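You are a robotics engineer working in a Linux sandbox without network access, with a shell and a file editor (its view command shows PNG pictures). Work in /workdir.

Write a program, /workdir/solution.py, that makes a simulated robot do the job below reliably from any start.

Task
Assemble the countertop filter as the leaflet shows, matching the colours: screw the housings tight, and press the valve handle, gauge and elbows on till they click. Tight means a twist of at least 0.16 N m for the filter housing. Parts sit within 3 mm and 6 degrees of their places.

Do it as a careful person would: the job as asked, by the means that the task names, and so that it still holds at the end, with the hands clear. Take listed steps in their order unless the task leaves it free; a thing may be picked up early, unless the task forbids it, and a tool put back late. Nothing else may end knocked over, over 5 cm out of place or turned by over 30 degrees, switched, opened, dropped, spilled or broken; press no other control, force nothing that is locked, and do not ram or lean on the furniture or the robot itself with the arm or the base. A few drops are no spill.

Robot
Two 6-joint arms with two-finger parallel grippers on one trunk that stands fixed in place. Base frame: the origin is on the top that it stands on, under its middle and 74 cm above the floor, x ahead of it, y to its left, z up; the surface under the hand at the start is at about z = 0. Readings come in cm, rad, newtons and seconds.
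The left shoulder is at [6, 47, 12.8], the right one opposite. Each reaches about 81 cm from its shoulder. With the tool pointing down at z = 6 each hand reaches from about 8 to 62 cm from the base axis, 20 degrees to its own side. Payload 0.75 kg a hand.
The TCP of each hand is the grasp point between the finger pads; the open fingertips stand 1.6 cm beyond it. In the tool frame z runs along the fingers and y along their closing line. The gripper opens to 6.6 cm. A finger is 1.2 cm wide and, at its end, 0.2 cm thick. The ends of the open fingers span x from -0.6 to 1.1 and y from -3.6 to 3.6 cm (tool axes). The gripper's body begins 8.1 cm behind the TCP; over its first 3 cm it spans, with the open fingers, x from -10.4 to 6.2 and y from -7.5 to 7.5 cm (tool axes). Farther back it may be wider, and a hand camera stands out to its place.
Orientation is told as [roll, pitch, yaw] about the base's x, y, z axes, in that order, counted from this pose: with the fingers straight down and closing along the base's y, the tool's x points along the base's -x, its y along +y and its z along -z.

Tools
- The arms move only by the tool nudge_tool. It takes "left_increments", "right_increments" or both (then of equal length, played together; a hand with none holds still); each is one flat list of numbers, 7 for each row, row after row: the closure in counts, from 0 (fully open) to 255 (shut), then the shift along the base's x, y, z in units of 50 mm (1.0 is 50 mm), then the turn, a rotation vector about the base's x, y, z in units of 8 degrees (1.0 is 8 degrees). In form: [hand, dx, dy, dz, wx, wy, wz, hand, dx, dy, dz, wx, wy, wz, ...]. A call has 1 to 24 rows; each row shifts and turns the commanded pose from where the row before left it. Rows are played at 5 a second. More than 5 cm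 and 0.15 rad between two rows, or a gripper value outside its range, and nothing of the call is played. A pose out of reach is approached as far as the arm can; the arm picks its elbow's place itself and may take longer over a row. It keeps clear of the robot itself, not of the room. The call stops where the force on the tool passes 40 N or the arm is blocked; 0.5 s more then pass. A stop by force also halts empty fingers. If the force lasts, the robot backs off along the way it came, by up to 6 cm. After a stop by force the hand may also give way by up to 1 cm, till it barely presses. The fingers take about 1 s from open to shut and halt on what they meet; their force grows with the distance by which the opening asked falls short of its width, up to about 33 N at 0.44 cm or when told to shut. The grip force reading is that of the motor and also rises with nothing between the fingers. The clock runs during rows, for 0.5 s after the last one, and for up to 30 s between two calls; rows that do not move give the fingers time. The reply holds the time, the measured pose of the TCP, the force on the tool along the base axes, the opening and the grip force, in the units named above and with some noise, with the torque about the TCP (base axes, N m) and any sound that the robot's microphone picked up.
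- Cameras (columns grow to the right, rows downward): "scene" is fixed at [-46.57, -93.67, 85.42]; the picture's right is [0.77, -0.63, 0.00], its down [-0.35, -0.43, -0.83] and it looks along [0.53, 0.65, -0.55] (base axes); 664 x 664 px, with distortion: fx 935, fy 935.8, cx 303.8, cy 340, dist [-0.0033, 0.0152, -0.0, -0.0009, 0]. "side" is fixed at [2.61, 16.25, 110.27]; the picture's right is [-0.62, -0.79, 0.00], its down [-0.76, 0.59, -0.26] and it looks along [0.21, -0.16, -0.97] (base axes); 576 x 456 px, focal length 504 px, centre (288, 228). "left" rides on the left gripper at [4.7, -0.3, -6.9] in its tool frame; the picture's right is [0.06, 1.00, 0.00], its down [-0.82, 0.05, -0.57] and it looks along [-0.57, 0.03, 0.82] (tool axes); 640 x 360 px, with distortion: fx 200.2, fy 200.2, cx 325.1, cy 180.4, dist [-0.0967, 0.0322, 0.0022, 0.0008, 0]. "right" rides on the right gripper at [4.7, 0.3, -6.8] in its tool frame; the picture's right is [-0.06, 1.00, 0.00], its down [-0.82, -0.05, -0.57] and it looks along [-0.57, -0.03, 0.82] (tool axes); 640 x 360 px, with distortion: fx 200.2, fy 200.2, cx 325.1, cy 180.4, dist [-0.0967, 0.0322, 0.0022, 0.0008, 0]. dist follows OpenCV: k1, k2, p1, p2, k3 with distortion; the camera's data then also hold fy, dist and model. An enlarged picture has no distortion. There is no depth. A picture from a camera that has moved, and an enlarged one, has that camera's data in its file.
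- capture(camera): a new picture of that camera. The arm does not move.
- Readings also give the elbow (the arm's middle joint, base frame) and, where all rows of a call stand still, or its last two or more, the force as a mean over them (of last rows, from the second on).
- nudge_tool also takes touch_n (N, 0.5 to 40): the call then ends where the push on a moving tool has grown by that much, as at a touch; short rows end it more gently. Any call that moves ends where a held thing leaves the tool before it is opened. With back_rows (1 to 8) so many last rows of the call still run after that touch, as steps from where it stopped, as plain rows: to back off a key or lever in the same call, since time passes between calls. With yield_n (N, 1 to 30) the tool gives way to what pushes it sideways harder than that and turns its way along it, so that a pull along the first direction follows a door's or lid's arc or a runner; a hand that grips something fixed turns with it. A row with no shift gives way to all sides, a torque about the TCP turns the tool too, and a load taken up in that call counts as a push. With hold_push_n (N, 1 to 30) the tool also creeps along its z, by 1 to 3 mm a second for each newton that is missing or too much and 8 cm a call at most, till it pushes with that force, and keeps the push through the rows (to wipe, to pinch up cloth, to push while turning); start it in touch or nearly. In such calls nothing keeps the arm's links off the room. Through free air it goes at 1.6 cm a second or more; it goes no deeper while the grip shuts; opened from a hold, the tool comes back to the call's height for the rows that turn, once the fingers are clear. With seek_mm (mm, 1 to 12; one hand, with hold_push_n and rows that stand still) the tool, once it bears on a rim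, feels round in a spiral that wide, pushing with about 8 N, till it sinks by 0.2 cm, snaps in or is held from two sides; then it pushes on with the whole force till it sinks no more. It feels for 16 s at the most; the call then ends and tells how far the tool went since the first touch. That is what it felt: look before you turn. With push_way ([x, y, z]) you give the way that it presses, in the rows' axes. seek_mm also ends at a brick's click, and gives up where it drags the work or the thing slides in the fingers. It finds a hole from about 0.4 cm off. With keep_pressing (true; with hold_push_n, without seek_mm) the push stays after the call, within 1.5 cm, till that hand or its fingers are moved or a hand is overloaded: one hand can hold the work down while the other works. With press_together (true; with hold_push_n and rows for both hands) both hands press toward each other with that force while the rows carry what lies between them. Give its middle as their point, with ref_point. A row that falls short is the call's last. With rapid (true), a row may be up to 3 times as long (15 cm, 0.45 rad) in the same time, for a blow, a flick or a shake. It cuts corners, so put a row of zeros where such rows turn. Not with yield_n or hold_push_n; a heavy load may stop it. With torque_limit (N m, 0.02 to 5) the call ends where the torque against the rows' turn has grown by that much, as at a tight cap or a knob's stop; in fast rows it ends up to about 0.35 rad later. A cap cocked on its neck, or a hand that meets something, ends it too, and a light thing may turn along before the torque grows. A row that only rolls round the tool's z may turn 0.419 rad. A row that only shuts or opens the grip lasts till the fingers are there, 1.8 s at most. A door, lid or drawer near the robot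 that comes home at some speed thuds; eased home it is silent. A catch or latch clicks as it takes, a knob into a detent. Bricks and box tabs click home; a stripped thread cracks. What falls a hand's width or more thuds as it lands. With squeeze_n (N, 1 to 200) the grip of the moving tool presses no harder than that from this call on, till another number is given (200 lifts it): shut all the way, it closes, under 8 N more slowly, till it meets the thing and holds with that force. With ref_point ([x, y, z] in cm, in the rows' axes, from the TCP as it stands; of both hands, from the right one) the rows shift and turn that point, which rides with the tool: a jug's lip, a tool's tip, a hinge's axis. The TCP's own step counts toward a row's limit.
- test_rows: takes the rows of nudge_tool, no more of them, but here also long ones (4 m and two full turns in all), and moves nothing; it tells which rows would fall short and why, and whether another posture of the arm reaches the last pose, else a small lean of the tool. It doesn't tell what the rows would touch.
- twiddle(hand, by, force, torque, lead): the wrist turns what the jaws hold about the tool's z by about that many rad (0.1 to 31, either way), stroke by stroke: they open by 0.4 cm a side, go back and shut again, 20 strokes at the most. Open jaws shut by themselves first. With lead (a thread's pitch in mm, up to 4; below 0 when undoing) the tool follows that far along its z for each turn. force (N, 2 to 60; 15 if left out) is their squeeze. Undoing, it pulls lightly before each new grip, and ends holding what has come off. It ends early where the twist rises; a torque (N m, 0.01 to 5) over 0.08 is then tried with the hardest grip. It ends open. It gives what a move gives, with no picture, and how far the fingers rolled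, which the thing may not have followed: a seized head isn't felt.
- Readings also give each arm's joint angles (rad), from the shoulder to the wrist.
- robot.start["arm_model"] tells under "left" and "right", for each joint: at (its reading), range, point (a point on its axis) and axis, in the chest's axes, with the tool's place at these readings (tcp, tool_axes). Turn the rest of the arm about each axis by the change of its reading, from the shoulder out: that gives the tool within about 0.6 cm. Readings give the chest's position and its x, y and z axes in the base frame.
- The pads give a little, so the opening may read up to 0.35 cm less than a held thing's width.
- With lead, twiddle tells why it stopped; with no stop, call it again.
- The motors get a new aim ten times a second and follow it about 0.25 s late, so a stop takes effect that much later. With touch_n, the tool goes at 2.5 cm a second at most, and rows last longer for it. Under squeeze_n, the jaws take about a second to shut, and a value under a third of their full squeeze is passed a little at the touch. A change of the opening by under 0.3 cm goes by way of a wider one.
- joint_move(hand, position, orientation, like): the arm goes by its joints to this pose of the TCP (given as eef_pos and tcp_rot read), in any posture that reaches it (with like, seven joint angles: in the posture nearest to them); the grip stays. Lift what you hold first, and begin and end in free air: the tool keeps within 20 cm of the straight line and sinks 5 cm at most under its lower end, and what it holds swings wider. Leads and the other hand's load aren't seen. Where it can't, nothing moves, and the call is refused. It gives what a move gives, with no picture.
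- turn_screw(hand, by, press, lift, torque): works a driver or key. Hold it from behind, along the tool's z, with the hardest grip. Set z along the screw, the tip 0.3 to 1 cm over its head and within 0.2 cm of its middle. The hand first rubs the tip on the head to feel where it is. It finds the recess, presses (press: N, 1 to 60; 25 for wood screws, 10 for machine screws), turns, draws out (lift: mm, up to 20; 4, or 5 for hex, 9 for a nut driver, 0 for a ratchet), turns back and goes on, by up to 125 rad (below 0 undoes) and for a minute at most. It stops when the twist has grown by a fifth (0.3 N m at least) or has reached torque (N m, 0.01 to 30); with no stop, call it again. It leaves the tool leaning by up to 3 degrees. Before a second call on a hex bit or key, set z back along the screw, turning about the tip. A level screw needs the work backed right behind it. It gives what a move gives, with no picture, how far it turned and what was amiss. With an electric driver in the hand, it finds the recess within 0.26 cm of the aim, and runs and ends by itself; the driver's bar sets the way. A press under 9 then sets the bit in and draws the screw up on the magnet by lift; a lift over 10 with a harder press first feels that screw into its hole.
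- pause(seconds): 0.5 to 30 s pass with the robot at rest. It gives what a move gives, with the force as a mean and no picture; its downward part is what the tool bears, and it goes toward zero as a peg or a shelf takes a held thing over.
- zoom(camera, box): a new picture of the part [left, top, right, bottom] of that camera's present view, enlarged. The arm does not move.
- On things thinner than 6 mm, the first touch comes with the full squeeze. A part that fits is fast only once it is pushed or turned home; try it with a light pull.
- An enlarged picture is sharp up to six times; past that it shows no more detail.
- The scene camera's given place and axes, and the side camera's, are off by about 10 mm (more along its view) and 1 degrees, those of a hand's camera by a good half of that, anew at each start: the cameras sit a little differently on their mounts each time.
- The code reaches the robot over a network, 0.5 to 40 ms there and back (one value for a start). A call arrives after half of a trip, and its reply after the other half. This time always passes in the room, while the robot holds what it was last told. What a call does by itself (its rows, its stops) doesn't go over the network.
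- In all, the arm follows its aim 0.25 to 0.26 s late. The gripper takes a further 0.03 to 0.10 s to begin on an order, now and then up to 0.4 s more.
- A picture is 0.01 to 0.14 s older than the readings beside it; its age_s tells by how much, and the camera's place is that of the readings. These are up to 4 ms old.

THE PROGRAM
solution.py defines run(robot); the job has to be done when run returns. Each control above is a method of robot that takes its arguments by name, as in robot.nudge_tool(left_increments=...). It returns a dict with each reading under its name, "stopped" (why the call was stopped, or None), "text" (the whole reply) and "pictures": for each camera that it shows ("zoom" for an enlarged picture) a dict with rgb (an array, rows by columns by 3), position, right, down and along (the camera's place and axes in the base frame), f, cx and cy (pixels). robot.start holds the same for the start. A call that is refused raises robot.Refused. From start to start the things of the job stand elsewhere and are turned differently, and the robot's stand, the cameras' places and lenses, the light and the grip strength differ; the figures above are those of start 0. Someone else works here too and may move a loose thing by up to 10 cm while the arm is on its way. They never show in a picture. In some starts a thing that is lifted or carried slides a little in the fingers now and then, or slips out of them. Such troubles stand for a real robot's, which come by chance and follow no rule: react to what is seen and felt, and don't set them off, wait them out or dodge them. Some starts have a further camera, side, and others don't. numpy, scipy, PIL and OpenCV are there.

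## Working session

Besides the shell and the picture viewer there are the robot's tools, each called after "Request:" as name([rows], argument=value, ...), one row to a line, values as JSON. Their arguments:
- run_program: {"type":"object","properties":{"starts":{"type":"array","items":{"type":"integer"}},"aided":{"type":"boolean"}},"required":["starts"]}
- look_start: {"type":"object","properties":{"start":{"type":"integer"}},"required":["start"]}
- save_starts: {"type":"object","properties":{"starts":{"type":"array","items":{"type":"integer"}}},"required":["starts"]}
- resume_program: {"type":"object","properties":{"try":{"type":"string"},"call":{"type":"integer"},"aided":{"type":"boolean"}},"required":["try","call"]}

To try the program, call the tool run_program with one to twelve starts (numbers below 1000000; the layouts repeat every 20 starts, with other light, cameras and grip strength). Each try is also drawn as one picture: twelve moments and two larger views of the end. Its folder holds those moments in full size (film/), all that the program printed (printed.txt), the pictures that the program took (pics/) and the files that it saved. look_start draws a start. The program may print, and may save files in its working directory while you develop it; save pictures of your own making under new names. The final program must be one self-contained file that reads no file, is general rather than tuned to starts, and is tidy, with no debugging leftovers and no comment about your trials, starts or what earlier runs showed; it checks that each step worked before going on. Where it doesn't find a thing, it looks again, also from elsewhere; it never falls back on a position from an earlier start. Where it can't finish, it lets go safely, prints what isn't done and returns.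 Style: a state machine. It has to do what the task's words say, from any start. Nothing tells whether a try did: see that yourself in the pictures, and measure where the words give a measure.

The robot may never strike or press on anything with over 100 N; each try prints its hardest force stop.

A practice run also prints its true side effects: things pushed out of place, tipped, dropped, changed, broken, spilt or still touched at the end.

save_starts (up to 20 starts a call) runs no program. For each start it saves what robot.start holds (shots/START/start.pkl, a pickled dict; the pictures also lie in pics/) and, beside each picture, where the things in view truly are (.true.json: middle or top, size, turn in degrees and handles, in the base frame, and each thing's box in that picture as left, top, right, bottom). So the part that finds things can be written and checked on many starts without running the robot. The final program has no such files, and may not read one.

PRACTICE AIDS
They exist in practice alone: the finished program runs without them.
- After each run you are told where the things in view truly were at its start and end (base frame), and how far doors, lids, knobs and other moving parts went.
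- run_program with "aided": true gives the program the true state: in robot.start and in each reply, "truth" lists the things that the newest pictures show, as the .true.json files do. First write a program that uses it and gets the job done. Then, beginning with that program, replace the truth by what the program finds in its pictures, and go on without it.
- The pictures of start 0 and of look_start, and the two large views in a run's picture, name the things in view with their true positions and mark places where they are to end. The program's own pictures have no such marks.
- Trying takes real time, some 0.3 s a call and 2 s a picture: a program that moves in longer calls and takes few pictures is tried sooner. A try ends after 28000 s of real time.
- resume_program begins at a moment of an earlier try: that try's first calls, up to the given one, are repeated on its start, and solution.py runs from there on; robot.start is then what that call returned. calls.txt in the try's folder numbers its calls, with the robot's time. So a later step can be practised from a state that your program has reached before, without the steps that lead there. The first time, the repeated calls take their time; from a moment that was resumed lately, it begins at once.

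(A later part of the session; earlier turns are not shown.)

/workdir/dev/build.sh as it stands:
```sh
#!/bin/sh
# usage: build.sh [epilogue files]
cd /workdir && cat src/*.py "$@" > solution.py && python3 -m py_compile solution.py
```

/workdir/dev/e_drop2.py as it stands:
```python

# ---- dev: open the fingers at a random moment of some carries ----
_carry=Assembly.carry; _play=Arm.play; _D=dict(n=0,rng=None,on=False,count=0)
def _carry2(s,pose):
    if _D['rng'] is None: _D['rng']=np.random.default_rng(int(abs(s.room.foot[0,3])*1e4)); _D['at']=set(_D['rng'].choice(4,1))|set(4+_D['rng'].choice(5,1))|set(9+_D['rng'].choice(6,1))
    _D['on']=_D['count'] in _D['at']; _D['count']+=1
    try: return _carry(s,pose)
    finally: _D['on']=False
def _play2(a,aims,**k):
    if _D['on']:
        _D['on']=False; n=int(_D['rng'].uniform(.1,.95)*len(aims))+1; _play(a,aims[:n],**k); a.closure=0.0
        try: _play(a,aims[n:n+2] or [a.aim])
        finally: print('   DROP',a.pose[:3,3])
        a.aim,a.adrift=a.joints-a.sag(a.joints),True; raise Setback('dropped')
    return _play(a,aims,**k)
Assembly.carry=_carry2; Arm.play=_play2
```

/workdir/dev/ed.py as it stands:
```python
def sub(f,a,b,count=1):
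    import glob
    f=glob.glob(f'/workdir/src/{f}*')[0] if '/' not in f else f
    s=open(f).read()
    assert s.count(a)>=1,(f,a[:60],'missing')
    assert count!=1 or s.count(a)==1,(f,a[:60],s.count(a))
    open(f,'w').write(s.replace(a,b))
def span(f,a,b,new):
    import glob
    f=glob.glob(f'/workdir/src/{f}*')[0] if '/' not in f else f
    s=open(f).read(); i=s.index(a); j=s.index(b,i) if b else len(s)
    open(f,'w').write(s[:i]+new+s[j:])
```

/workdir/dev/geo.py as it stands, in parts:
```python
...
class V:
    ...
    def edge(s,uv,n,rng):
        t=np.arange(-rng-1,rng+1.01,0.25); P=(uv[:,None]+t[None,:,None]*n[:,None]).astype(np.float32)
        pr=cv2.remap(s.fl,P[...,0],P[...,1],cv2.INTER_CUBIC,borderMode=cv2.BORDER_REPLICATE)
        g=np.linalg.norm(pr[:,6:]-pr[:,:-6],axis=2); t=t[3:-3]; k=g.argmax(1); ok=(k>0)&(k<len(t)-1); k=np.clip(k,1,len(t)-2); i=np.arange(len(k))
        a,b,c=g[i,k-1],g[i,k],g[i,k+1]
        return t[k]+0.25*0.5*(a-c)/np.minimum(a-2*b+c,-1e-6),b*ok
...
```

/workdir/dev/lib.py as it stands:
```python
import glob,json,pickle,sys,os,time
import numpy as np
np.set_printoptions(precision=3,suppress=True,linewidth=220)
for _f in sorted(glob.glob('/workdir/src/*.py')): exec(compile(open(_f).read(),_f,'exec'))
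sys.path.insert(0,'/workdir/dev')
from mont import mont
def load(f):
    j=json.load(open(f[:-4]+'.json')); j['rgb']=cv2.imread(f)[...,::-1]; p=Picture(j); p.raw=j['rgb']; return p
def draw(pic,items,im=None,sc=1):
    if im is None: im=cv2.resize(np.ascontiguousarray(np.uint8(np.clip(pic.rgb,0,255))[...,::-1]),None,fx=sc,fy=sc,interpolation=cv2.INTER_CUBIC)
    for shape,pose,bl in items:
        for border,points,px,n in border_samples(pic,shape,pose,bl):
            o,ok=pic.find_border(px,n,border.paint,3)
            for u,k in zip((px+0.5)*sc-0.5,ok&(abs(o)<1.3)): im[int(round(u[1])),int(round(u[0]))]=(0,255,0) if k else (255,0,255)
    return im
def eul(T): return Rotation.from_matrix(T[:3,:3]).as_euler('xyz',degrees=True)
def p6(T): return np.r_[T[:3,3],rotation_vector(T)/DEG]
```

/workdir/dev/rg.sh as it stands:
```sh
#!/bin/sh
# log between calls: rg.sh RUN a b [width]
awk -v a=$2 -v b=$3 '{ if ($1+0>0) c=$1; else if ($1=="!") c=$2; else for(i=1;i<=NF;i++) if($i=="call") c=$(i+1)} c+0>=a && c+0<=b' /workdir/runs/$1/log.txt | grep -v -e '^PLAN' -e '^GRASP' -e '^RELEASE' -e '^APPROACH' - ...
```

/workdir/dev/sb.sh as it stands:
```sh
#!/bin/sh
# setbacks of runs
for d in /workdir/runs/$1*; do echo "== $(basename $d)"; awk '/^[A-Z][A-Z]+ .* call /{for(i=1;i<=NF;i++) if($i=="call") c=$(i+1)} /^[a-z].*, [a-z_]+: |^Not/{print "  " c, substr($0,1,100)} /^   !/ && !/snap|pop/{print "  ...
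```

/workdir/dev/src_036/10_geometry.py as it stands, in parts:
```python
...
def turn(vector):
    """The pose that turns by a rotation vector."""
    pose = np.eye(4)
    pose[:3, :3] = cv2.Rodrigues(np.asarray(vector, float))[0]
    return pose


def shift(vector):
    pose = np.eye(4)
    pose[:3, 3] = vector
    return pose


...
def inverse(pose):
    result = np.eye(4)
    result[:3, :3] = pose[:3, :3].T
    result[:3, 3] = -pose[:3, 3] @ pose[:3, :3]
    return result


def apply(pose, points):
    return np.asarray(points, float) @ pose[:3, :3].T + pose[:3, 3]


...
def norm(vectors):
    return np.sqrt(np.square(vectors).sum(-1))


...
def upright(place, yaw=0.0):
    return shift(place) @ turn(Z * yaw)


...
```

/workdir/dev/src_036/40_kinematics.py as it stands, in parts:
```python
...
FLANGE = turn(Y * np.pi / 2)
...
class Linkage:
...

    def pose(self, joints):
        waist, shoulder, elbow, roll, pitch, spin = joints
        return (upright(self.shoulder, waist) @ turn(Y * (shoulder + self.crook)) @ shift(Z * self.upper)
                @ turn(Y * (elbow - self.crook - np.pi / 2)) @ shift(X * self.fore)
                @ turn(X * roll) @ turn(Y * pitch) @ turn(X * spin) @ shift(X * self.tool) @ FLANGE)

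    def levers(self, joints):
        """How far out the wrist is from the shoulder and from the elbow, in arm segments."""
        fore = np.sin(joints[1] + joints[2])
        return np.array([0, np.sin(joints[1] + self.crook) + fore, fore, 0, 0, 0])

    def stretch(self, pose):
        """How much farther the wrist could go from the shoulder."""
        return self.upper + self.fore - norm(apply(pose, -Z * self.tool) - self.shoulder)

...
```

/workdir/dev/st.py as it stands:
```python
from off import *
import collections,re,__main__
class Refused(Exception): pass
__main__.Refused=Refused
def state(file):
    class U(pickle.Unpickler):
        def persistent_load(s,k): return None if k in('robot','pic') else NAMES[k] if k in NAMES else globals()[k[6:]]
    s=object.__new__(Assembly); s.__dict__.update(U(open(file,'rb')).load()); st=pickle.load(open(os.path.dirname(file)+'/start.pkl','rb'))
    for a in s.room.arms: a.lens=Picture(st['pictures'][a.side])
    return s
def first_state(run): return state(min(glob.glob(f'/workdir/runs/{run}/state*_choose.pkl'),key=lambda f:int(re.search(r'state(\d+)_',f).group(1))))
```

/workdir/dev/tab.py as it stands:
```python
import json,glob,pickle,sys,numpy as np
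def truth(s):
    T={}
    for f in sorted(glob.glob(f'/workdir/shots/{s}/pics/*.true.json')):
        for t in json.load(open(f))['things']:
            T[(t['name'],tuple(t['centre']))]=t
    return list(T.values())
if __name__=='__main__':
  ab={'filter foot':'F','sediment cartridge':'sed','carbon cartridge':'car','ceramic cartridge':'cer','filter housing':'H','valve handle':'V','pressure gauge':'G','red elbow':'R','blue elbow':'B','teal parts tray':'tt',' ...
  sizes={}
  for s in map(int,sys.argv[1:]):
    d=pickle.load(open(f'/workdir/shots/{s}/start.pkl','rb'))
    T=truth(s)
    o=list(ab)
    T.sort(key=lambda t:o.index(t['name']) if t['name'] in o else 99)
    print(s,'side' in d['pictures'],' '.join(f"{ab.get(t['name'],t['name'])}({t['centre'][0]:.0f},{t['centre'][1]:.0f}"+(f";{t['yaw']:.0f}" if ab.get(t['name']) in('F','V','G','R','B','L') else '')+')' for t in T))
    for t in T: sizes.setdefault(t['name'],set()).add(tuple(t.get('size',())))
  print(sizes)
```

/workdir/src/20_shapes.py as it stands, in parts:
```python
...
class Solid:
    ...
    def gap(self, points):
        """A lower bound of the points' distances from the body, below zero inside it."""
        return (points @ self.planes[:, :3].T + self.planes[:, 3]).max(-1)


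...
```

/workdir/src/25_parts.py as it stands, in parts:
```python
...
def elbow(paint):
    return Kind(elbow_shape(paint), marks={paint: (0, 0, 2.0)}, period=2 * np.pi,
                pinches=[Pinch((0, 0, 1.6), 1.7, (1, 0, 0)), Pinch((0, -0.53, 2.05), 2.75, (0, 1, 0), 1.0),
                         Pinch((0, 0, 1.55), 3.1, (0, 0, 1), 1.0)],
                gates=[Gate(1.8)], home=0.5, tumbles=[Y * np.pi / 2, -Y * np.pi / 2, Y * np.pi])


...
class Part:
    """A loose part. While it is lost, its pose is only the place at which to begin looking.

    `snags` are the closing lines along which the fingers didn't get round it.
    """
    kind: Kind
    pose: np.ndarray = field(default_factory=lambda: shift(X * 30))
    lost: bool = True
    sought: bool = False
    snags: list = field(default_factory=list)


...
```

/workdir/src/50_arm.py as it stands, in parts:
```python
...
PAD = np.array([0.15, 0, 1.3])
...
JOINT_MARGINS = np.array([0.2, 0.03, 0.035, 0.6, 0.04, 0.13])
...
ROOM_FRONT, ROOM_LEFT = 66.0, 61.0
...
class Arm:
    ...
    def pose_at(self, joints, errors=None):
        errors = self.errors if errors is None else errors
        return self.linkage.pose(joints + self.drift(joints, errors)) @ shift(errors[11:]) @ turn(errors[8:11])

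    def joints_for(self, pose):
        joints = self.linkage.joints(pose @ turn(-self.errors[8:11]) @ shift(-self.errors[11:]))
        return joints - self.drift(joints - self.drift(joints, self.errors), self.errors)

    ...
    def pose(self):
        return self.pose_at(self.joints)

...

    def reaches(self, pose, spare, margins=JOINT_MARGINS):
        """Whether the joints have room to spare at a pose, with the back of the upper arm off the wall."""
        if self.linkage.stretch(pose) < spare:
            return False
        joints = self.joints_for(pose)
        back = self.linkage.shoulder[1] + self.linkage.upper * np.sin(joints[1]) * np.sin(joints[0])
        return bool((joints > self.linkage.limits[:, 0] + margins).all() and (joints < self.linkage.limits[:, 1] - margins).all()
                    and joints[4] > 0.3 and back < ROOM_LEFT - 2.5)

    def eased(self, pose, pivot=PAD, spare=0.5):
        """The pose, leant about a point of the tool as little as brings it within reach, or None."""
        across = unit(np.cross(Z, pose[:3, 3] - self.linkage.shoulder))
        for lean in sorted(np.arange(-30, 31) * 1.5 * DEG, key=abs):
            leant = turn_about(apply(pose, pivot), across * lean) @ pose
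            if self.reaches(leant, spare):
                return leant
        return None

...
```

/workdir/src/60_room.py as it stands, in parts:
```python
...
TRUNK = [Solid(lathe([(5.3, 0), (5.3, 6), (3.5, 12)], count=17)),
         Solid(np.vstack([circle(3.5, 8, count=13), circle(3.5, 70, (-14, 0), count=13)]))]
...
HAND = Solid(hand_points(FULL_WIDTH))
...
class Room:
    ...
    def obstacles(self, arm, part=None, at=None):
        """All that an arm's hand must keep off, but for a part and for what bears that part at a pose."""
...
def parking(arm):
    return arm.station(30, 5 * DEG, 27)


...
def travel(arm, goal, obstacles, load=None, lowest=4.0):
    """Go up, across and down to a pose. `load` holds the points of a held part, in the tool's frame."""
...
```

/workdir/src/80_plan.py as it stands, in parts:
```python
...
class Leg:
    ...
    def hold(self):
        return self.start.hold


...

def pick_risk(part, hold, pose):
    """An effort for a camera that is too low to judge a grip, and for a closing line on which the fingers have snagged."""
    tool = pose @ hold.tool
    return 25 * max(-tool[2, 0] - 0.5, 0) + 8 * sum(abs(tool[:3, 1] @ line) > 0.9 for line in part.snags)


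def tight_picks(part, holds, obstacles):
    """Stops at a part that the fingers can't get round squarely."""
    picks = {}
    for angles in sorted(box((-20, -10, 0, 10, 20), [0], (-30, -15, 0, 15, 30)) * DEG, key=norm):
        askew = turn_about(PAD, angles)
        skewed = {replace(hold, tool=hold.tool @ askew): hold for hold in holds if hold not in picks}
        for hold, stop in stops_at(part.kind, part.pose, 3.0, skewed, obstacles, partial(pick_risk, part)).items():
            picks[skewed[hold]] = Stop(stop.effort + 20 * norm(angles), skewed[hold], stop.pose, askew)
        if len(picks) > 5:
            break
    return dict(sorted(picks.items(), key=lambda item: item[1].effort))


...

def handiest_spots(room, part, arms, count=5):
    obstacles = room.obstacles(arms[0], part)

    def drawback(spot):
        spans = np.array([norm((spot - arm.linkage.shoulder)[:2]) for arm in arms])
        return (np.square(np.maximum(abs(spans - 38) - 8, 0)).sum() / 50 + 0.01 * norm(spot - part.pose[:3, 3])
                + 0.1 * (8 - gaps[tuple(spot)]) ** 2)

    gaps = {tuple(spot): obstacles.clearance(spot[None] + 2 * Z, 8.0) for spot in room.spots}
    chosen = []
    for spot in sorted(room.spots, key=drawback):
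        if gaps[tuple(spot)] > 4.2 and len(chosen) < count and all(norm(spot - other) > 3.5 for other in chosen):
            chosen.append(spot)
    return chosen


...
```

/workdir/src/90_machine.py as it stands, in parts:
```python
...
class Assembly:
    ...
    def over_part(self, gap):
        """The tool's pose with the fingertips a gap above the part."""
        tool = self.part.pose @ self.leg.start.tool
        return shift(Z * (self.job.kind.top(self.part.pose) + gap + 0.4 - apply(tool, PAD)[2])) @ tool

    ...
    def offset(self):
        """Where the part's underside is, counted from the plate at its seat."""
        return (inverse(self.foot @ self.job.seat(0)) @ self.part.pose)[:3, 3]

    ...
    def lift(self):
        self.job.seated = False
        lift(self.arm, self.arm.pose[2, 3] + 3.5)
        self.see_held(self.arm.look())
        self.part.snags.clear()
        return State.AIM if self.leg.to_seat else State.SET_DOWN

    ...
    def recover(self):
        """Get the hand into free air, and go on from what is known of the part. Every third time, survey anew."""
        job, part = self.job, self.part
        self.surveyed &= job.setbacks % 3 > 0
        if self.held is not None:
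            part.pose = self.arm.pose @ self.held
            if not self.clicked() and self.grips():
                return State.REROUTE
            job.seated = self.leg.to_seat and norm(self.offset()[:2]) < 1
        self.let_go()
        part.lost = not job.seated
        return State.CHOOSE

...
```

```bash
cd /workdir/dev; cat > t58.py <<'E'
from off import *
import collections
S=collections.defaultdict(list)
for d in sorted(glob.glob('/workdir/runs/026*')+glob.glob('/workdir/runs/03[56]*')+glob.glob('/workdir/runs/04[12]*')):
    try: R=pickle.load(open(d+'/rec.pkl','rb'))
    except Exception: continue
    for a,b in zip(R,R[1:]):
        if a['what'] in('held',) and b['what'] in ('sight',) and a['kind']==b['kind'] and b['n']-a['n']<5:
            f=lambda r: shift(-PAD)@inverse(r['camera']@r['mount'])@r['part']
            D=f(b)@inverse(f(a)); S[a['kind']].append((d[14:],p6(D)))
for k,v in S.items():
    A=np.array([x[1] for x in v]); print(k,len(A),A.mean(0).round(2),A.std(0).round(2),abs(A).max(0).round(2))
E
python3 t58.py; ./rg.sh 042_start120 340 425 190 | grep -v identify; grep -m1 "out of reach, app" ../runs/042_start120/log.txt | cut -c1-700
```

```text
ceramic cartridge 38 [0. 0. 0. 0. 0. 0.] [0.01 0.   0.01 0.07 0.04 0.04] [0.04 0.01 0.06 0.38 0.17 0.22]
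carbon cartridge 40 [ 0.   -0.   -0.01 -0.02  0.02 -0.01] [0.01 0.   0.02 0.11 0.07 0.04] [0.08 0.02 0.12 0.56 0.34 0.18]
sediment cartridge 41 [ 0.   -0.    0.01 -0.    0.06  0.01] [0.02 0.01 0.06 0.08 0.34 0.05] [0.11 0.03 0.37 0.39 1.82 0.27]
filter housing 119 [-0.   -0.    0.01 -0.06  0.06 -0.01] [0.02 0.04 0.08 0.46 0.35 0.11] [0.19 0.44 0.42 4.6  2.09 0.56]
valve handle 50 [-0.01  0.    0.01 -0.03  0.19 -0.04] [0.02 0.01 0.05 0.3  1.04 0.24] [0.09 0.08 0.25 1.43 4.9  1.16]
pressure gauge 46 [ 0.    0.    0.   -0.01  0.02 -0.  ] [0.   0.   0.02 0.07 0.12 0.89] [0.03 0.   0.1  0.47 0.84 4.28]
blue elbow 57 [ 0.   -0.   -0.    0.09  0.15  0.14] [0.03 0.02 0.03 0.52 0.48 1.79] [0.08 0.08 0.14 1.83 2.86 6.96]
red elbow 57 [ 0.   -0.    0.01 -0.13  0.07  0.04] [0.03 0.02 0.03 0.31 0.24 1.8 ] [0.13 0.12 0.13 1.42 0.99 7.31]
 341 seated [-0.01 0.01 0.02] tilt[0.2 0.5] yaw -0.3 sh 0.95 foot 0.76/240 pad [-0.06 -0.13 5.15] TRUE [-0.08 -0.04 0.5] yaw -1.0
 plan left w 4.0 lean -10 askew 0 tilt 0>0 eff 1.3=0.3+0.9 from [21.5 20.9 0.2] to SEAT[25.6 1.5 3.5]
 344 part [21.81 20.81 -0.14] tilt[-0.4 0.] yaw 146.5 sh 0.93 miss [-1.17 -0.14 5.06] Fz 2
 plan left w 4.0 lean -10 askew 0 tilt 0>0 eff 1.3=0.4+0.9 from [21.8 20.8 -0.1] to SEAT[25.6 1.5 3.5]
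 346 part [21.8 20.78 -0.13] tilt[-0. -0.] yaw 147.1 sh 0.93 miss [-0.84 0.17 4.75] Fz -1
 348 part [21.81 20.77 -0.1] tilt[0.1 0.2] yaw 146.9 sh 0.94 miss [-0.34 0.18 2.01] Fz 2
 350 part [21.82 20.72 -0.06] tilt[0.7 0.7] yaw 147.0 sh 0.94 miss [-0.14 0.02 0.06] Fz 2
 SKEW -10.388923702807963
 355 held w 3.8 dev [-0.08 -0. 0.47][1.5 2.2 -9.9] sh 0.91
 ! 356 stopped in row 9 (left hand): the held thing left the tool; the commanded pose is now the measured one None 
gauge, aim: stopped in row 9 (left hand): the held thing left the tool; the commanded pose is now the measured one
SEARCH gauge call 359
 plan left w 4.0 lean 135 askew 0 tilt 180>90 eff 29.3=5.1+5.2 from [18.4 24.8 2.9] to [1.2 18.7 2.]
 384 part [18.75 24.67 2.74] tilt[0. 0.1] yaw 131.6 sh 0.89 miss [-4.05 0.15 4.57] Fz 0
 386 part [18.77 24.63 2.73] tilt[0.2 0.2] yaw 113.4 sh 0.84 miss [-2.17 -0.22 2.21] Fz 0
 388 part [18.75 24.59 2.72] tilt[0.2 0.2] yaw 101.5 sh 0.69 miss [-0.13 -0.21 0.08] Fz 2
 390 part [18.74 24.61 2.74] tilt[0.2 0.3] yaw 107.7 sh 0.70 miss [-0.17 -0.12 0.09] Fz -2
 393 held w 3.83 dev [-0.17 0. 0.09][0.7 0.5 -0.3] sh 0.71
SET_DOWN gauge call 393
 plan left w 4.0 lean 45 askew 0 tilt 90>0 eff 10.3=5.1+5.2 from [1.2 18.5 2.] to [0. 14. 0.]
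 401 part [1.97 19.06 1.83] tilt[-49.4 -29.] yaw 75.4 sh 0.59 miss [-3.54 -0.22 5.07] Fz -0
 403 part [1.79 18.98 2.33] tilt[-48.9 -29.8] yaw 76.4 sh 0.69 miss [-2. -0.18 1.98] Fz 1
 405 part [1.92 18.93 2.05] tilt[-49.4 -29.] yaw 75.4 sh 0.63 miss [-0.17 -0.09 0.11] Fz 1
 407 part [1.91 18.93 2.04] tilt[-49.2 -29.3] yaw 75.8 sh 0.58 miss [-0.06 -0.1 0.13] Fz -2
 410 held w 3.83 dev [-0.05 0. 0.13][0.6 0.1 -0.4] sh 0.63
SET_DOWN gauge call 410
SEARCH gauge call 416
 plan right w 4.0 lean 10 askew 0 tilt 0>0 eff 3.9=1.5+2.4 from [0.4 14.4 -0.3] to SEAT[25.6 1.5 3.5]
 ! 422 None None ["right hand out of reach, approached as far as the arm can: row 4 (row 4: the arm would meet the robot's body; short by 1.1 cm and 0.017 rad)"]
gauge, approach: a pose was out of reach
SEARCH gauge call 425
   ! 422 None None ["right hand out of reach, approached as far as the arm can: row 4 (row 4: the arm would meet the robot's body; short by 1.1 cm and 0.017 rad)"]
```

```bash
cd /workdir/dev; export OMP_NUM_THREADS=1 OPENBLAS_NUM_THREADS=1; cat > t60.py <<'E'
from st import *
def fore(a,j):
    L=a.linkage; el=apply(upright(L.shoulder,j[0])@turn(Y*(j[1]+L.crook)),Z*L.upper); wr=apply(L.pose(j),-Z*L.tool); return np.linspace(el,wr,12)
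s=state('/workdir/runs/042_start120/state419_choose.pkl'); a=s.room.arms[1]
s2=state('/workdir/runs/042_start120/state422_recover.pkl')
class R:
    pass
def play(aims,**k):
    for i,j in enumerate(aims):
        if i>len(aims)-14: print(i,i%24+1,a.linkage.pose(j)[:3,3].round(1),'fore gap',TRUNK[1].gap(fore(a,j)).min().round(1),fore(a,j)[TRUNK[1].gap(fore(a,j)).argmin()].round(),'hand',min(t.gap(apply(a.pose_at(j),HAND.points)).min() for t in TRUNK).round(1))
print(s.arm.side)
a.joints=a.aim=a.joints_for(parking(a)) if s.arm is not a else a.joints
a.play=play; travel(a,s2.over_part(3.5),s.room.obstacles(a))
E
python3 t60.py; grep -h "out of reach, app" ../runs/0[234]*/log.txt | sed 's/.*can: //; s/[0-9.]\+//g' | cut -c1-80 | sort | uniq -c
```

```text
left
17 18 [27.1  3.9 18.2] fore gap 24.2 [ 19. -14.  36.] hand 19.1
18 19 [24.6  5.9 17.3] fore gap 22.1 [ 17. -13.  35.] hand 16.9
19 20 [21.9  7.7 16.3] fore gap 19.9 [ 16. -11.  34.] hand 14.4
20 21 [19.1  9.4 15.3] fore gap 17.5 [16. -2. 34.] hand 12.6
21 22 [16.3 10.8 14.3] fore gap 14.8 [13. -1. 33.] hand 10.7
22 23 [13.3 12.1 13.3] fore gap 12.1 [11.  0. 32.] hand 9.2
23 24 [10.2 13.1 12.2] fore gap 9.8 [ 9.  1. 31.] hand 7.2
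24 1 [ 7.1 14.  11.2] fore gap 7.3 [ 6. -1. 30.] hand 5.5
25 2 [ 4.1 14.6 10.2] fore gap 4.8 [ 4. -1. 28.] hand 4.0
26 3 [ 1.8 14.9  9.4] fore gap 2.9 [ 2. -0. 28.] hand 3.5
27 4 [ 0.4 15.   8.9] fore gap 1.8 [ 1. -0. 27.] hand 3.2
28 5 [-0.7 15.1  8.6] fore gap 0.9 [ 0. -0. 27.] hand 3.2
29 6 [-0.7 15.1  8.6] fore gap 0.9 [ 0. -0. 27.] hand 3.2
     13 row  (row : the arm would meet the robot's body; short by  cm and  rad)"]
```

```bash
cd /workdir/dev; python3 - <<'E'
from ed import *
span('40','    def pose(self, joints):','    def levers','''    def elbow(self, joints):
        """The forearm's pose, with x toward the wrist."""
        return (upright(self.shoulder, joints[0]) @ turn(Y * (joints[1] + self.crook)) @ shift(Z * self.upper)
                @ turn(Y * (joints[2] - self.crook - np.pi / 2)))

    def pose(self, joints):
        wrist = turn(X * joints[3]) @ turn(Y * joints[4]) @ turn(X * joints[5])
        return self.elbow(joints) @ shift(X * self.fore) @ wrist @ shift(X * self.tool) @ FLANGE

''')
span('50','    def reaches(','    def eased','''    def reaches(self, pose, spare, margins=JOINT_MARGINS):
        """Whether the joints have room to spare at a pose, with the upper arm off the wall and the forearm off the trunk."""
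        linkage = self.linkage
        if linkage.stretch(pose) < spare:
            return False
        joints = self.joints_for(pose)
        if (joints < linkage.limits[:, 0] + margins).any() or (joints > linkage.limits[:, 1] - margins).any() or joints[4] < 0.3:
            return False
        back = linkage.shoulder[1] + linkage.upper * np.sin(joints[1]) * np.sin(joints[0])
        forearm = apply(linkage.elbow(joints), np.linspace(0, linkage.fore * X, 8))
        return back < ROOM_LEFT - 2.5 and TRUNK[1].gap(forearm).min() > 4 + 2 * spare

''')
sub('80','''                + 0.1 * (8 - gaps[tuple(spot)]) ** 2)''','''                + 0.1 * (8 - gaps[tuple(spot)]) ** 2 + 0.05 * max(22 - 5 * len(set(arms)) - spot[0], 0) ** 2)''')
sub('80','''def handiest_spots(room, part, arms, count=5):
''','''def handiest_spots(room, part, arms, count=5):
    """Free spots in easy reach of some arms, with room about them and away from the table's edge."""
''')
span('80','def pick_risk','def tight_picks','''def pick_risk(part, hold, pose):
    """An effort for a camera that is too low to judge a grip, and for an arm or a closing line that has failed before."""
    tool = pose @ hold.tool
    snags = sum(abs(tool[:3, 1] @ line) > 0.9 for line in part.snags)
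    return 25 * max(-tool[2, 0] - 0.5, 0) + 8 * snags + 2 * part.misses.count(hold.arm) ** 2


''')
sub('25','''    `snags` are the closing lines along which the fingers didn't get round it.''','''    `misses` are the arms that failed to lift it, `snags` the closing lines along which the fingers didn't get round it.''')
sub('25','''    snags: list''','''    misses: list = field(default_factory=list)
    snags: list''')
sub('90','''        self.part.snags.clear()
''','''        self.part.misses, self.part.snags = [], []
''')
sub('90','''            job.seated = self.leg.to_seat and norm(self.offset()[:2]) < 1
''','''            job.seated = self.leg.to_seat and norm(self.offset()[:2]) < 1
        else:
            part.misses.append(self.arm)
''')
E
./build.sh dev/e_log.py dev/e_drop2.py
```

```text
(no output)
```

Request:
run_program(starts=[121,124,128,132,134,137], aided=true)

```text
start 121: the program ran to its end; ended at 1263 s after 652 calls; force stops 0; side effects: none; picture: runs/043_start121/film.png
truly, at the start (base frame, cm): filter foot middle [32.2, -9.3, 2.7], turned -92.0 degrees; sediment cartridge middle [16.1, 32.8, 4.1], turned 67.0 degrees; carbon cartridge middle [27.1, 39.6, 4.1], turned -82.0 degrees; ceramic cartridge middle [36.5, 9.6, 4.5], turned 82.0 degrees; filter housing middle [17.2, -25.0, 4.7], turned 66.0 degrees; filter housing middle [30.1, -44.9, 5.1], turned -40.0 degrees; filter housing middle [39.2, -43.7, 5.1], turned -92.0 degrees; valve handle middle [16.9, -17.8, 0.8], turned 149.0 degrees; pressure gauge middle [35.7, 26.1, 1.8], turned -19.0 degrees; red elbow middle [13.5, 25.3, 1.6], turned -23.0 degrees; blue elbow middle [39.4, 37.0, 1.6], turned 144.0 degrees; teal parts tray middle [30.5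, 19.0, 0.7], turned -90.0 degrees; filter leaflet middle [57.1, -14.4, 13.3], turned -90.0 degrees; beige parts tray middle [29.8, -44.3, 0.6], turned -84.0 degrees
truly, at the end (base frame, cm): filter foot middle [32.2, -9.3, 2.7], turned -92.0 degrees; sediment cartridge middle [35.4, -0.7, 7.1], turned -35.0 degrees; carbon cartridge middle [35.0, -9.5, 7.1], turned -129.0 degrees; ceramic cartridge middle [34.7, -18.2, 7.1], turned -69.0 degrees; filter housing middle [35.4, -0.6, 7.7], turned 12.0 degrees; filter housing middle [35.0, -9.4, 7.7], turned 85.0 degrees; filter housing middle [34.6, -18.2, 7.7], turned 67.0 degrees; valve handle middle [28.2, -4.7, 4.3], turned 87.0 degrees; pressure gauge middle [27.8, -13.5, 4.9], turned -92.0 degrees; red elbow middle [28.0, 3.1, 5.1], turned -93.0 degrees; blue elbow middle [27.0, -21.3, 5.1], turned -93.0 degrees; beige parts tray middle [29.8, -44.3, 0.6], turned -84.0 degrees; teal parts tray middle [30.5, 19.0, 0.7], turned -90.0 degrees; blue checked towel middle [37.7, -74.3, 1.6], its own corners [[24.3, -73.2, 0.1], [28.7, -80.6, 0.5], [51.6, -73.1, 0.3], [41.5, -60.6, 0.1]], 30% lying open; filter leaflet middle [57.1, -14.4, 13.3], turned -90.0 degrees
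housing of the sediment cartridge, aim: dropped
red elbow, aim: dropped
The filter is assembled.

start 124: the program ran to its end; ended at 1314 s after 672 calls; force stops 0; side effects: none; picture: runs/043_start124/film.png
truly, at the start (base frame, cm): filter foot middle [34.8, -12.0, 2.7], turned -86.0 degrees; sediment cartridge middle [14.3, 16.5, 4.1], turned -91.0 degrees; carbon cartridge middle [34.6, 17.0, 4.5], turned -135.0 degrees; ceramic cartridge middle [32.6, 28.1, 4.5], turned -164.0 degrees; filter housing middle [9.4, -29.5, 4.7], turned -19.0 degrees; filter housing middle [37.0, -47.3, 5.1], turned 160.0 degrees; filter housing middle [29.6, -33.7, 5.1], turned 119.0 degrees; valve handle middle [29.6, -42.6, 1.2], turned -140.0 degrees; pressure gauge middle [48.0, 36.3, 1.4], turned -132.0 degrees; red elbow middle [23.3, 12.6, 2.0], turned 23.0 degrees; blue elbow middle [16.1, 29.9, 1.6], turned 75.0 degrees; teal parts tray middle [30.5, 19.0, 0.7], turned -90.0 degrees; filter leaflet middle [57.5, -14.3, 13.3], turned -89.0 degrees; beige parts tray middle [30.5, -42.0, 0.6], turned -90.0 degrees
truly, at the end (base frame, cm): filter foot middle [34.8, -12.0, 2.7], turned -86.0 degrees; sediment cartridge middle [37.1, -3.1, 7.1], turned -165.0 degrees; carbon cartridge middle [37.6, -11.9, 7.1], turned 138.0 degrees; ceramic cartridge middle [38.2, -20.7, 7.1], turned 0.0 degrees; filter housing middle [37.6, -11.9, 7.7], turned 34.0 degrees; filter housing middle [38.2, -20.6, 7.7], turned -30.0 degrees; filter housing middle [37.0, -3.1, 7.7], turned -11.0 degrees; valve handle middle [30.3, -7.9, 4.3], turned -87.0 degrees; pressure gauge middle [30.9, -16.7, 4.9], turned -86.0 degrees; red elbow middle [29.3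, -0.2, 5.1], turned -86.0 degrees; blue elbow middle [30.9, -24.5, 5.1], turned -86.0 degrees; beige parts tray middle [30.5, -42.0, 0.6], turned -90.0 degrees; teal parts tray middle [30.5, 19.0, 0.7], turned -90.0 degrees; blue checked towel middle [37.7, -74.3, 1.6], its own corners [[24.2, -73.2, 0.1], [28.7, -80.6, 0.5], [51.6, -73.1, 0.3], [41.4, -60.6, 0.1]], 30% lying open; filter leaflet middle [57.5, -14.3, 13.3], turned -89.0 degrees
housing of the carbon cartridge, aim: dropped
housing of the ceramic cartridge, aim: stopped in row 8 (right hand): the held thing left the tool; the comman
The filter is assembled.

start 128: the program ran to its end; ended at 1213 s after 670 calls; force stops 0; side effects: none; picture: runs/043_start128/film.png
truly, at the start (base frame, cm): filter foot middle [39.8, -6.3, 2.7], turned 80.0 degrees; sediment cartridge middle [18.2, 9.8, 4.1], turned 111.0 degrees; carbon cartridge middle [43.6, 44.4, 4.1], turned -157.0 degrees; ceramic cartridge middle [34.0, 24.5, 4.5], turned -124.0 degrees; filter housing middle [33.6, -32.9, 5.1], turned -50.0 degrees; filter housing middle [33.8, -48.5, 5.1], turned -141.0 degrees; filter housing middle [22.1, -16.0, 4.7], turned -135.0 degrees; valve handle middle [22.4, -42.8, 1.2], turned 115.0 degrees; pressure gauge middle [19.8, 27.7, 1.4], turned -140.0 degrees; red elbow middle [45.0, 32.2, 2.0], turned 22.0 degrees; blue elbow middle [30.3, 19.6, 2.0], turned 88.0 degrees; teal parts tray middle [36.8, 23.7, 0.7], turned -90.0 degrees; filter leaflet middle [62.0, -7.0, 13.3], turned -90.0 degrees; beige parts tray middle [34.5, -40.2, 0.6], turned -80.0 degrees
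truly, at the end (base frame, cm): filter foot middle [39.7, -6.3, 2.7], turned 80.0 degrees; sediment cartridge middle [35.4, -14.5, 7.1], turned 30.0 degrees; carbon cartridge middle [37.0, -5.8, 7.1], turned 153.0 degrees; ceramic cartridge middle [38.5, 3.0, 7.1], turned -36.0 degrees; filter housing middle [38.5, 2.9, 7.7], turned 59.0 degrees; filter housing middle [35.4, -14.4, 7.7], turned -32.0 degrees; filter housing middle [37.0, -5.8, 7.7], turned -161.0 degrees; valve handle middle [43.1, -11.3, 4.3], turned -100.0 degrees; pressure gauge middle [44.7, -2.7, 4.9], turned 79.0 degrees; red elbow middle [42.2, -19.1, 5.1], turned 81.0 degrees; blue elbow middle [46.5, 4.9, 5.1], turned 80.0 degrees; beige parts tray middle [34.8, -40.7, 0.6], turned -79.0 degrees; teal parts tray middle [37.3, 23.8, 0.7], turned -90.0 degrees; blue checked towel middle [42.7, -69.3, 1.6], its own corners [[29.2, -68.2, 0.1], [33.7, -75.6, 0.5], [56.6, -68.1, 0.3], [46.4, -55.6, 0.1]], 30% lying open; green napkin middle [14.7, -68.6, 1.8], its own corners [[11.7, -67.0, 0.1], [10.7, -79.1, 1.0], [24.3, -68.1, 5.1], [21.7, -60.9, 0.1]], 30% lying open
valve handle, grasp: the fingers don't get round the part
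valve handle, enter: the part doesn't go onto its stub
The filter is assembled.

start 132: the program ran to its end; ended at 1036 s after 594 calls; force stops 0; side effects: none; picture: runs/043_start132/film.png
truly, at the start (base frame, cm): filter foot middle [38.0, -8.2, 2.7], turned -87.0 degrees; sediment cartridge middle [36.2, 13.6, 4.5], turned -162.0 degrees; carbon cartridge middle [29.5, 39.7, 4.1], turned 116.0 degrees; ceramic cartridge middle [33.2, 29.8, 4.5], turned -95.0 degrees; filter housing middle [11.5, -7.7, 4.7], turned 99.0 degrees; filter housing middle [12.3, -20.9, 4.7], turned 148.0 degrees; filter housing middle [32.8, -42.5, 5.1], turned -133.0 degrees; valve handle middle [22.3, -40.9, 1.2], turned -40.0 degrees; pressure gauge middle [9.6, 19.8, 1.4], turned 41.0 degrees; red elbow middle [23.9, 27.9, 2.0], turned -41.0 degrees; blue elbow middle [6.7, 6.1, 1.6], turned 22.0 degrees; teal parts tray middle [30.5, 22.8, 0.7], turned -92.0 degrees; filter leaflet middle [58.0, -5.3, 13.3], turned -91.0 degrees; beige parts tray middle [29.4, -39.0, 0.6], turned -93.0 degrees
truly, at the end (base frame, cm): filter foot middle [38.0, -8.1, 2.7], turned -87.0 degrees; sediment cartridge middle [40.3, 0.8, 7.1], turned 63.0 degrees; carbon cartridge middle [40.8, -8.0, 7.1], turned -3.0 degrees; ceramic cartridge middle [41.3, -16.8, 7.1], turned -118.0 degrees; filter housing middle [40.3, 0.8, 7.7], turned 122.0 degrees; filter housing middle [41.3, -16.8, 7.7], turned 163.0 degrees; filter housing middle [40.8, -8.0, 7.7], turned -85.0 degrees; valve handle middle [33.5, -4.0, 4.3], turned -87.0 degrees; pressure gauge middle [34.0, -12.8, 4.9], turned -87.0 degrees; red elbow middle [32.6, 3.8, 5.1], turned -87.0 degrees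; blue elbow middle [33.9, -20.6, 5.1], turned -87.0 degrees; beige parts tray middle [29.4, -39.0, 0.6], turned -93.0 degrees; teal parts tray middle [30.5, 22.8, 0.7], turned -92.0 degrees; blue checked towel middle [37.7, -69.3, 1.6], its own corners [[24.3, -68.2, 0.1], [28.7, -75.6, 0.5], [51.6, -68.1, 0.3], [41.5, -55.6, 0.1]], 30% lying open; green napkin middle [9.8, -68.6, 1.8], its own corners [[6.7, -67.0, 0.1], [5.7, -79.1, 1.0], [19.3, -68.1, 5.1], [16.8, -60.9, 0.1]], 30% lying open
ceramic cartridge, aim: dropped
housing of the ceramic cartridge, aim: dropped
The filter is assembled.

start 134: the program ran to its end; ended at 1019 s after 572 calls; force stops 0; side effects: wf housing was dropped, not set down; wf housing was dropped, not set down; wf ceramic was dropped, not set down; picture: runs/043_start134/film.png
truly, at the start (base frame, cm): filter foot middle [39.3, -8.3, 2.7], turned 94.0 degrees; sediment cartridge middle [11.2, 26.3, 4.1], turned 109.0 degrees; carbon cartridge middle [53.4, 31.6, 4.1], turned 178.0 degrees; ceramic cartridge middle [20.1, 39.6, 4.1], turned -54.0 degrees; filter housing middle [25.5, -18.2, 4.7], turned -138.0 degrees; filter housing middle [18.9, -40.0, 4.7], turned 55.0 degrees; filter housing middle [38.7, -41.6, 5.1], turned 60.0 degrees; valve handle middle [45.0, -39.3, 1.2], turned -98.0 degrees; pressure gauge middle [17.4, -2.4, 1.4], turned 47.0 degrees; red elbow middle [39.6, 39.3, 1.6], turned -22.0 degrees; blue elbow middle [46.1, 19.1, 2.0], turned -2.0 degrees; beige parts tray middle [35.6, -37.0, 0.6], turned -90.0 degrees; teal parts tray middle [35.5, 24.0, 0.7], turned -90.0 degrees; blue checked towel middle [42.7, -69.3, 1.6], its own corners [[29.2, -68.2, 0.1], [33.7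, -75.6, 0.5], [56.6, -68.1, 0.3], [46.4, -55.6, 0.1]], 30% lying open; filter leaflet middle [61.4, -0.2, 13.3], turned -93.0 degrees; green napkin middle [14.7, -68.6, 1.8], its own corners [[11.7, -67.0, 0.1], [10.7, -79.1, 1.0], [24.3, -68.1, 5.1], [21.7, -60.9, 0.1]], 30% lying open
truly, at the end (base frame, cm): filter foot middle [39.3, -8.4, 2.7], turned 94.0 degrees; sediment cartridge middle [37.1, -17.3, 7.1], turned 96.0 degrees; carbon cartridge middle [36.4, -8.5, 7.1], turned 138.0 degrees; ceramic cartridge middle [35.9, 0.2, 7.1], turned -136.0 degrees; filter housing middle [36.5, -8.5, 7.7], turned 159.0 degrees; filter housing middle [37.0, -17.3, 7.7], turned 164.0 degrees; filter housing middle [35.9, 0.3, 7.7], turned 54.0 degrees; valve handle middle [43.7, -12.5, 4.3], turned 93.0 degrees; pressure gauge middle [43.2, -3.7, 4.9], turned 94.0 degrees; red elbow middle [44.7, -20.2, 5.1], turned 94.0 degrees; blue elbow middle [43.2, 4.1, 5.1], turned 94.0 degrees; beige parts tray middle [35.8, -36.9, 0.6], turned -90.0 degrees; teal parts tray middle [35.5, 24.0, 0.7], turned -90.0 degrees; blue checked towel middle [42.7, -69.3, 1.6], its own corners [[29.2, -68.2, 0.1], [33.7, -75.6, 0.5], [56.6, -68.1, 0.3], [46.4, -55.6, 0.1]], 30% lying open; green napkin middle [14.7, -68.6, 1.8], its own corners [[11.7, -67.0, 0.1], [10.7, -79.1, 1.0], [24.3, -68.1, 5.1], [21.7, -60.9, 0.1]], 30% lying open
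housing of the carbon cartridge, aim: dropped
housing of the sediment cartridge, aim: dropped
The filter is assembled.

start 137: the program ran to its end; ended at 557 s after 265 calls; force stops 0; side effects: none; picture: runs/043_start137/film.png
truly, at the start (base frame, cm): filter foot middle [34.5, -6.5, 2.7], turned -90.0 degrees; sediment cartridge middle [38.7, 14.4, 4.5], turned -31.0 degrees; carbon cartridge middle [11.8, 27.5, 4.1], turned -82.0 degrees; ceramic cartridge middle [35.2, 31.9, 4.5], turned -123.0 degrees; filter housing middle [20.3, -16.7, 4.7], turned -24.0 degrees; filter housing middle [45.9, -39.5, 5.1], turned 72.0 degrees; filter housing middle [40.9, -29.5, 5.1], turned 121.0 degrees; valve handle middle [12.1, -28.0, 0.8], turned -25.0 degrees; pressure gauge middle [46.5, -6.6, 1.4], turned 101.0 degrees; red elbow middle [23.3, -3.8, 1.6], turned 153.0 degrees; blue elbow middle [14.0, 9.1, 1.6], turned -113.0 degrees; beige parts tray middle [35.5, -37.0, 0.6], turned -90.0 degrees; teal parts tray middle [35.9, 23.1, 0.7], turned -89.0 degrees; filter leaflet middle [62.0, -9.3, 13.3], turned -93.0 degrees
truly, at the end (base frame, cm): filter foot middle [34.5, -6.5, 2.7], turned -90.0 degrees; sediment cartridge middle [37.3, 2.4, 7.1], turned -23.0 degrees; carbon cartridge middle [37.4, -6.5, 7.1], turned 13.0 degrees; ceramic cartridge middle [23.3, -12.4, 1.8], turned -94.0 degrees; filter housing middle [20.3, -16.8, 4.7], turned -24.0 degrees; filter housing middle [45.9, -39.5, 5.1], turned 72.0 degrees; filter housing middle [40.9, -29.5, 5.1], turned 121.0 degrees; valve handle middle [12.1, -28.0, 0.8], turned -25.0 degrees; pressure gauge middle [46.5, -6.6, 1.4], turned 101.0 degrees; red elbow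 middle [11.0, 6.5, 0.8], turned 111.0 degrees; blue elbow middle [14.0, 9.1, 1.6], turned -113.0 degrees; beige parts tray middle [35.5, -37.0, 0.6], turned -90.0 degrees; teal parts tray middle [35.9, 23.1, 0.7], turned -89.0 degrees; blue checked towel middle [42.7, -69.3, 1.6], its own corners [[29.2, -68.2, 0.1], [33.7, -75.6, 0.5], [56.6, -68.1, 0.3], [46.4, -55.6, 0.1]], 30% lying open; green napkin middle [14.7, -68.6, 1.8], its own corners [[11.7, -67.0, 0.1], [10.7, -79.1, 1.0], [24.3, -68.1, 5.1], [21.7, -60.9, 0.1]], 30% lying open
ceramic cartridge, plan: no hand can bring the part to its seat
ceramic cartridge, plan: no hand can bring the part to its seat
Not done: ceramic cartridge, housing of the sediment cartridge, housing of the carbon cartridge, housing of th
```

```bash
cd /workdir/dev; ./sb.sh 043 | uniq -c | cut -c5-; ./rg.sh 043_start137 100 200 | head -30
```

```text
  1 == 043_start121
  1   60 sediment cartridge, aim: dropped
  1   ! 69 None None ["left hand out of reach, approached as far as arm can: row 10 (row 10:
  1   68 sediment cartridge, approach: a pose was out of reach
  1   180 H-sediment, approach: part isn't where it was
  1   ! 198 None thud 
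  1   196 H-sediment, aim: dropped
  1   534 red elbow, aim: dropped
  1 == 043_start124
  1   37 sediment cartridge, aim: dropped
  1   ! 65 stopped in row 9 (left hand): held thing left tool; commanded pose is now
  1   62 sediment cartridge, set_down: stopped in row 9 (left hand): held thing left tool; comman
  1   ! 188 None thud 
  1   186 ceramic cartridge, aim: dropped
  1   ! 249 stopped in row 11 (right hand): held thing left tool; commanded pose is 
  1   248 ceramic cartridge, aim: stopped in row 11 (right hand): held thing left tool; commanded 
  1   349 H-carbon, aim: dropped
  1   ! 437 stopped in row 8 (right hand): held thing left tool; commanded pose is n
  1   436 H-ceramic, aim: stopped in row 8 (right hand): held thing left tool; 
  1 == 043_start128
  1   37 ceramic cartridge, aim: dropped
  1   ! 156 None thud 
  1   154 H-ceramic, aim: dropped
  1   172 H-ceramic, aim: part has turned in fingers
  1   ! 382 None thud 
  1   380 H-sediment, aim: dropped
  1   456 valve handle, grasp: fingers don't get round part
  1   482 valve handle, enter: part doesn't go onto its stub
  1 == 043_start132
  1   76 carbon cartridge, aim: dropped
  1   132 ceramic cartridge, aim: dropped
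  1   349 H-ceramic, aim: dropped
  1 == 043_start134
  1   ! 39 None thud 
  1   37 ceramic cartridge, aim: dropped
  1   ! 261 None thud 
  1   259 H-carbon, aim: dropped
  1   ! 342 None thud 
  1   340 H-sediment, aim: dropped
  1 == 043_start137
  1   ! 103 None thud 
  1   101 ceramic cartridge, aim: dropped
  1   114 ceramic cartridge, plan: no hand can bring part to its seat
  1   119 ceramic cartridge, plan: no hand can bring part to its seat
  1   149 ceramic cartridge, plan: no hand can bring part to its seat
  1   154 ceramic cartridge, plan: no hand can bring part to its seat
  1   159 ceramic cartridge, plan: no hand can bring part to its seat
  1   186 ceramic cartridge, plan: no hand can bring part to its seat
  1   191 ceramic cartridge, plan: no hand can bring part to its seat
  1   196 ceramic cartridge, plan: no hand can bring part to its seat
  1   223 ceramic cartridge, plan: no hand can bring part to its seat
  1   228 ceramic cartridge, plan: no hand can bring part to its seat
  1   233 ceramic cartridge, plan: no hand can bring part to its seat
  1   260 ceramic cartridge, plan: no hand can bring part to its seat
  1   262 Not done: ceramic cartridge, H-sediment, housing of carbon cartridge, hou
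 101 held w 3.51 dev [-0.04 0. -0.01][0.3 1.1 -0.4] sh 0.91
 ! 103 None thud 
 DROP [31.72 -9.78 21.34]
ceramic cartridge, aim: dropped
SEARCH ceramic cartridge call 106
 identify [24.88 -12.81 2.04] -> [23.52 -12.67 2.12] tilt 90 sh 0.41 4s
 identify [22.79 -12.61 1.83] -> [22.76 -12.57 1.85] tilt 90 sh 0.98 6s
 plan right w 3.5 lean 0 askew 0 tilt 0>0 eff 0.2=0.0+0.2 from [14. -0. 0.] to SEAT[37. -16. 3.]
ceramic cartridge, plan: no hand can bring the part to its seat
SEARCH ceramic cartridge call 116
 identify [22.83 -12.61 1.82] -> [22.81 -12.58 1.81] tilt 90 sh 0.94 3s
 plan right w 3.5 lean 0 askew 0 tilt 0>0 eff 0.2=0.0+0.2 from [14. -0. 0.] to SEAT[37. -16. 3.]
ceramic cartridge, plan: no hand can bring the part to its seat
SURVEY ceramic cartridge call 121
TAKE_STOCK ceramic cartridge call 143
 foot [34.24 -7.15 3.] tilt[0. 0.] yaw -90.6 leaflet [52.11 -9.46] spots 704 [0.1 -0. -0.7 -2.3 0.3 -1.2] [-0.3 -0.2 -0.1 -1.2 2.7 1.3]
 ceraNone filt[40. -30.] filt[45. -40.] filt[20. -17.] valv[11. -28.] pres[46. -7.] red None blue[14. 9.]
SEARCH ceramic cartridge call 143
 identify [22.82 -12.62 1.83] -> [22.79 -12.58 1.81] tilt 90 sh 0.98 3s
SEARCH ceramic cartridge call 146
 identify [10.74 6.16 0.91] -> [10.72 6.39 0.49] tilt 90 sh 0.82 7s
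 plan right w 3.5 lean 0 askew 0 tilt 0>0 eff 0.2=0.0+0.2 from [14. -0. 0.] to SEAT[37. -16. 3.]
ceramic cartridge, plan: no hand can bring the part to its seat
SEARCH ceramic cartridge call 151
 identify [22.81 -12.62 1.83] -> [22.78 -12.59 1.83] tilt 90 sh 0.95 3s
 plan right w 3.5 lean 0 askew 0 tilt 0>0 eff 0.2=0.0+0.2 from [14. -0. 0.] to SEAT[37. -16. 3.]
ceramic cartridge, plan: no hand can bring the part to its seat
SEARCH ceramic cartridge call 156
 identify [22.81 -12.6 1.82] -> [22.79 -12.57 1.82] tilt 90 sh 0.97 2s
 plan right w 3.5 lean 0 askew 0 tilt 0>0 eff 0.2=0.0+0.2 from [14. -0. 0.] to SEAT[37. -16. 3.]
```

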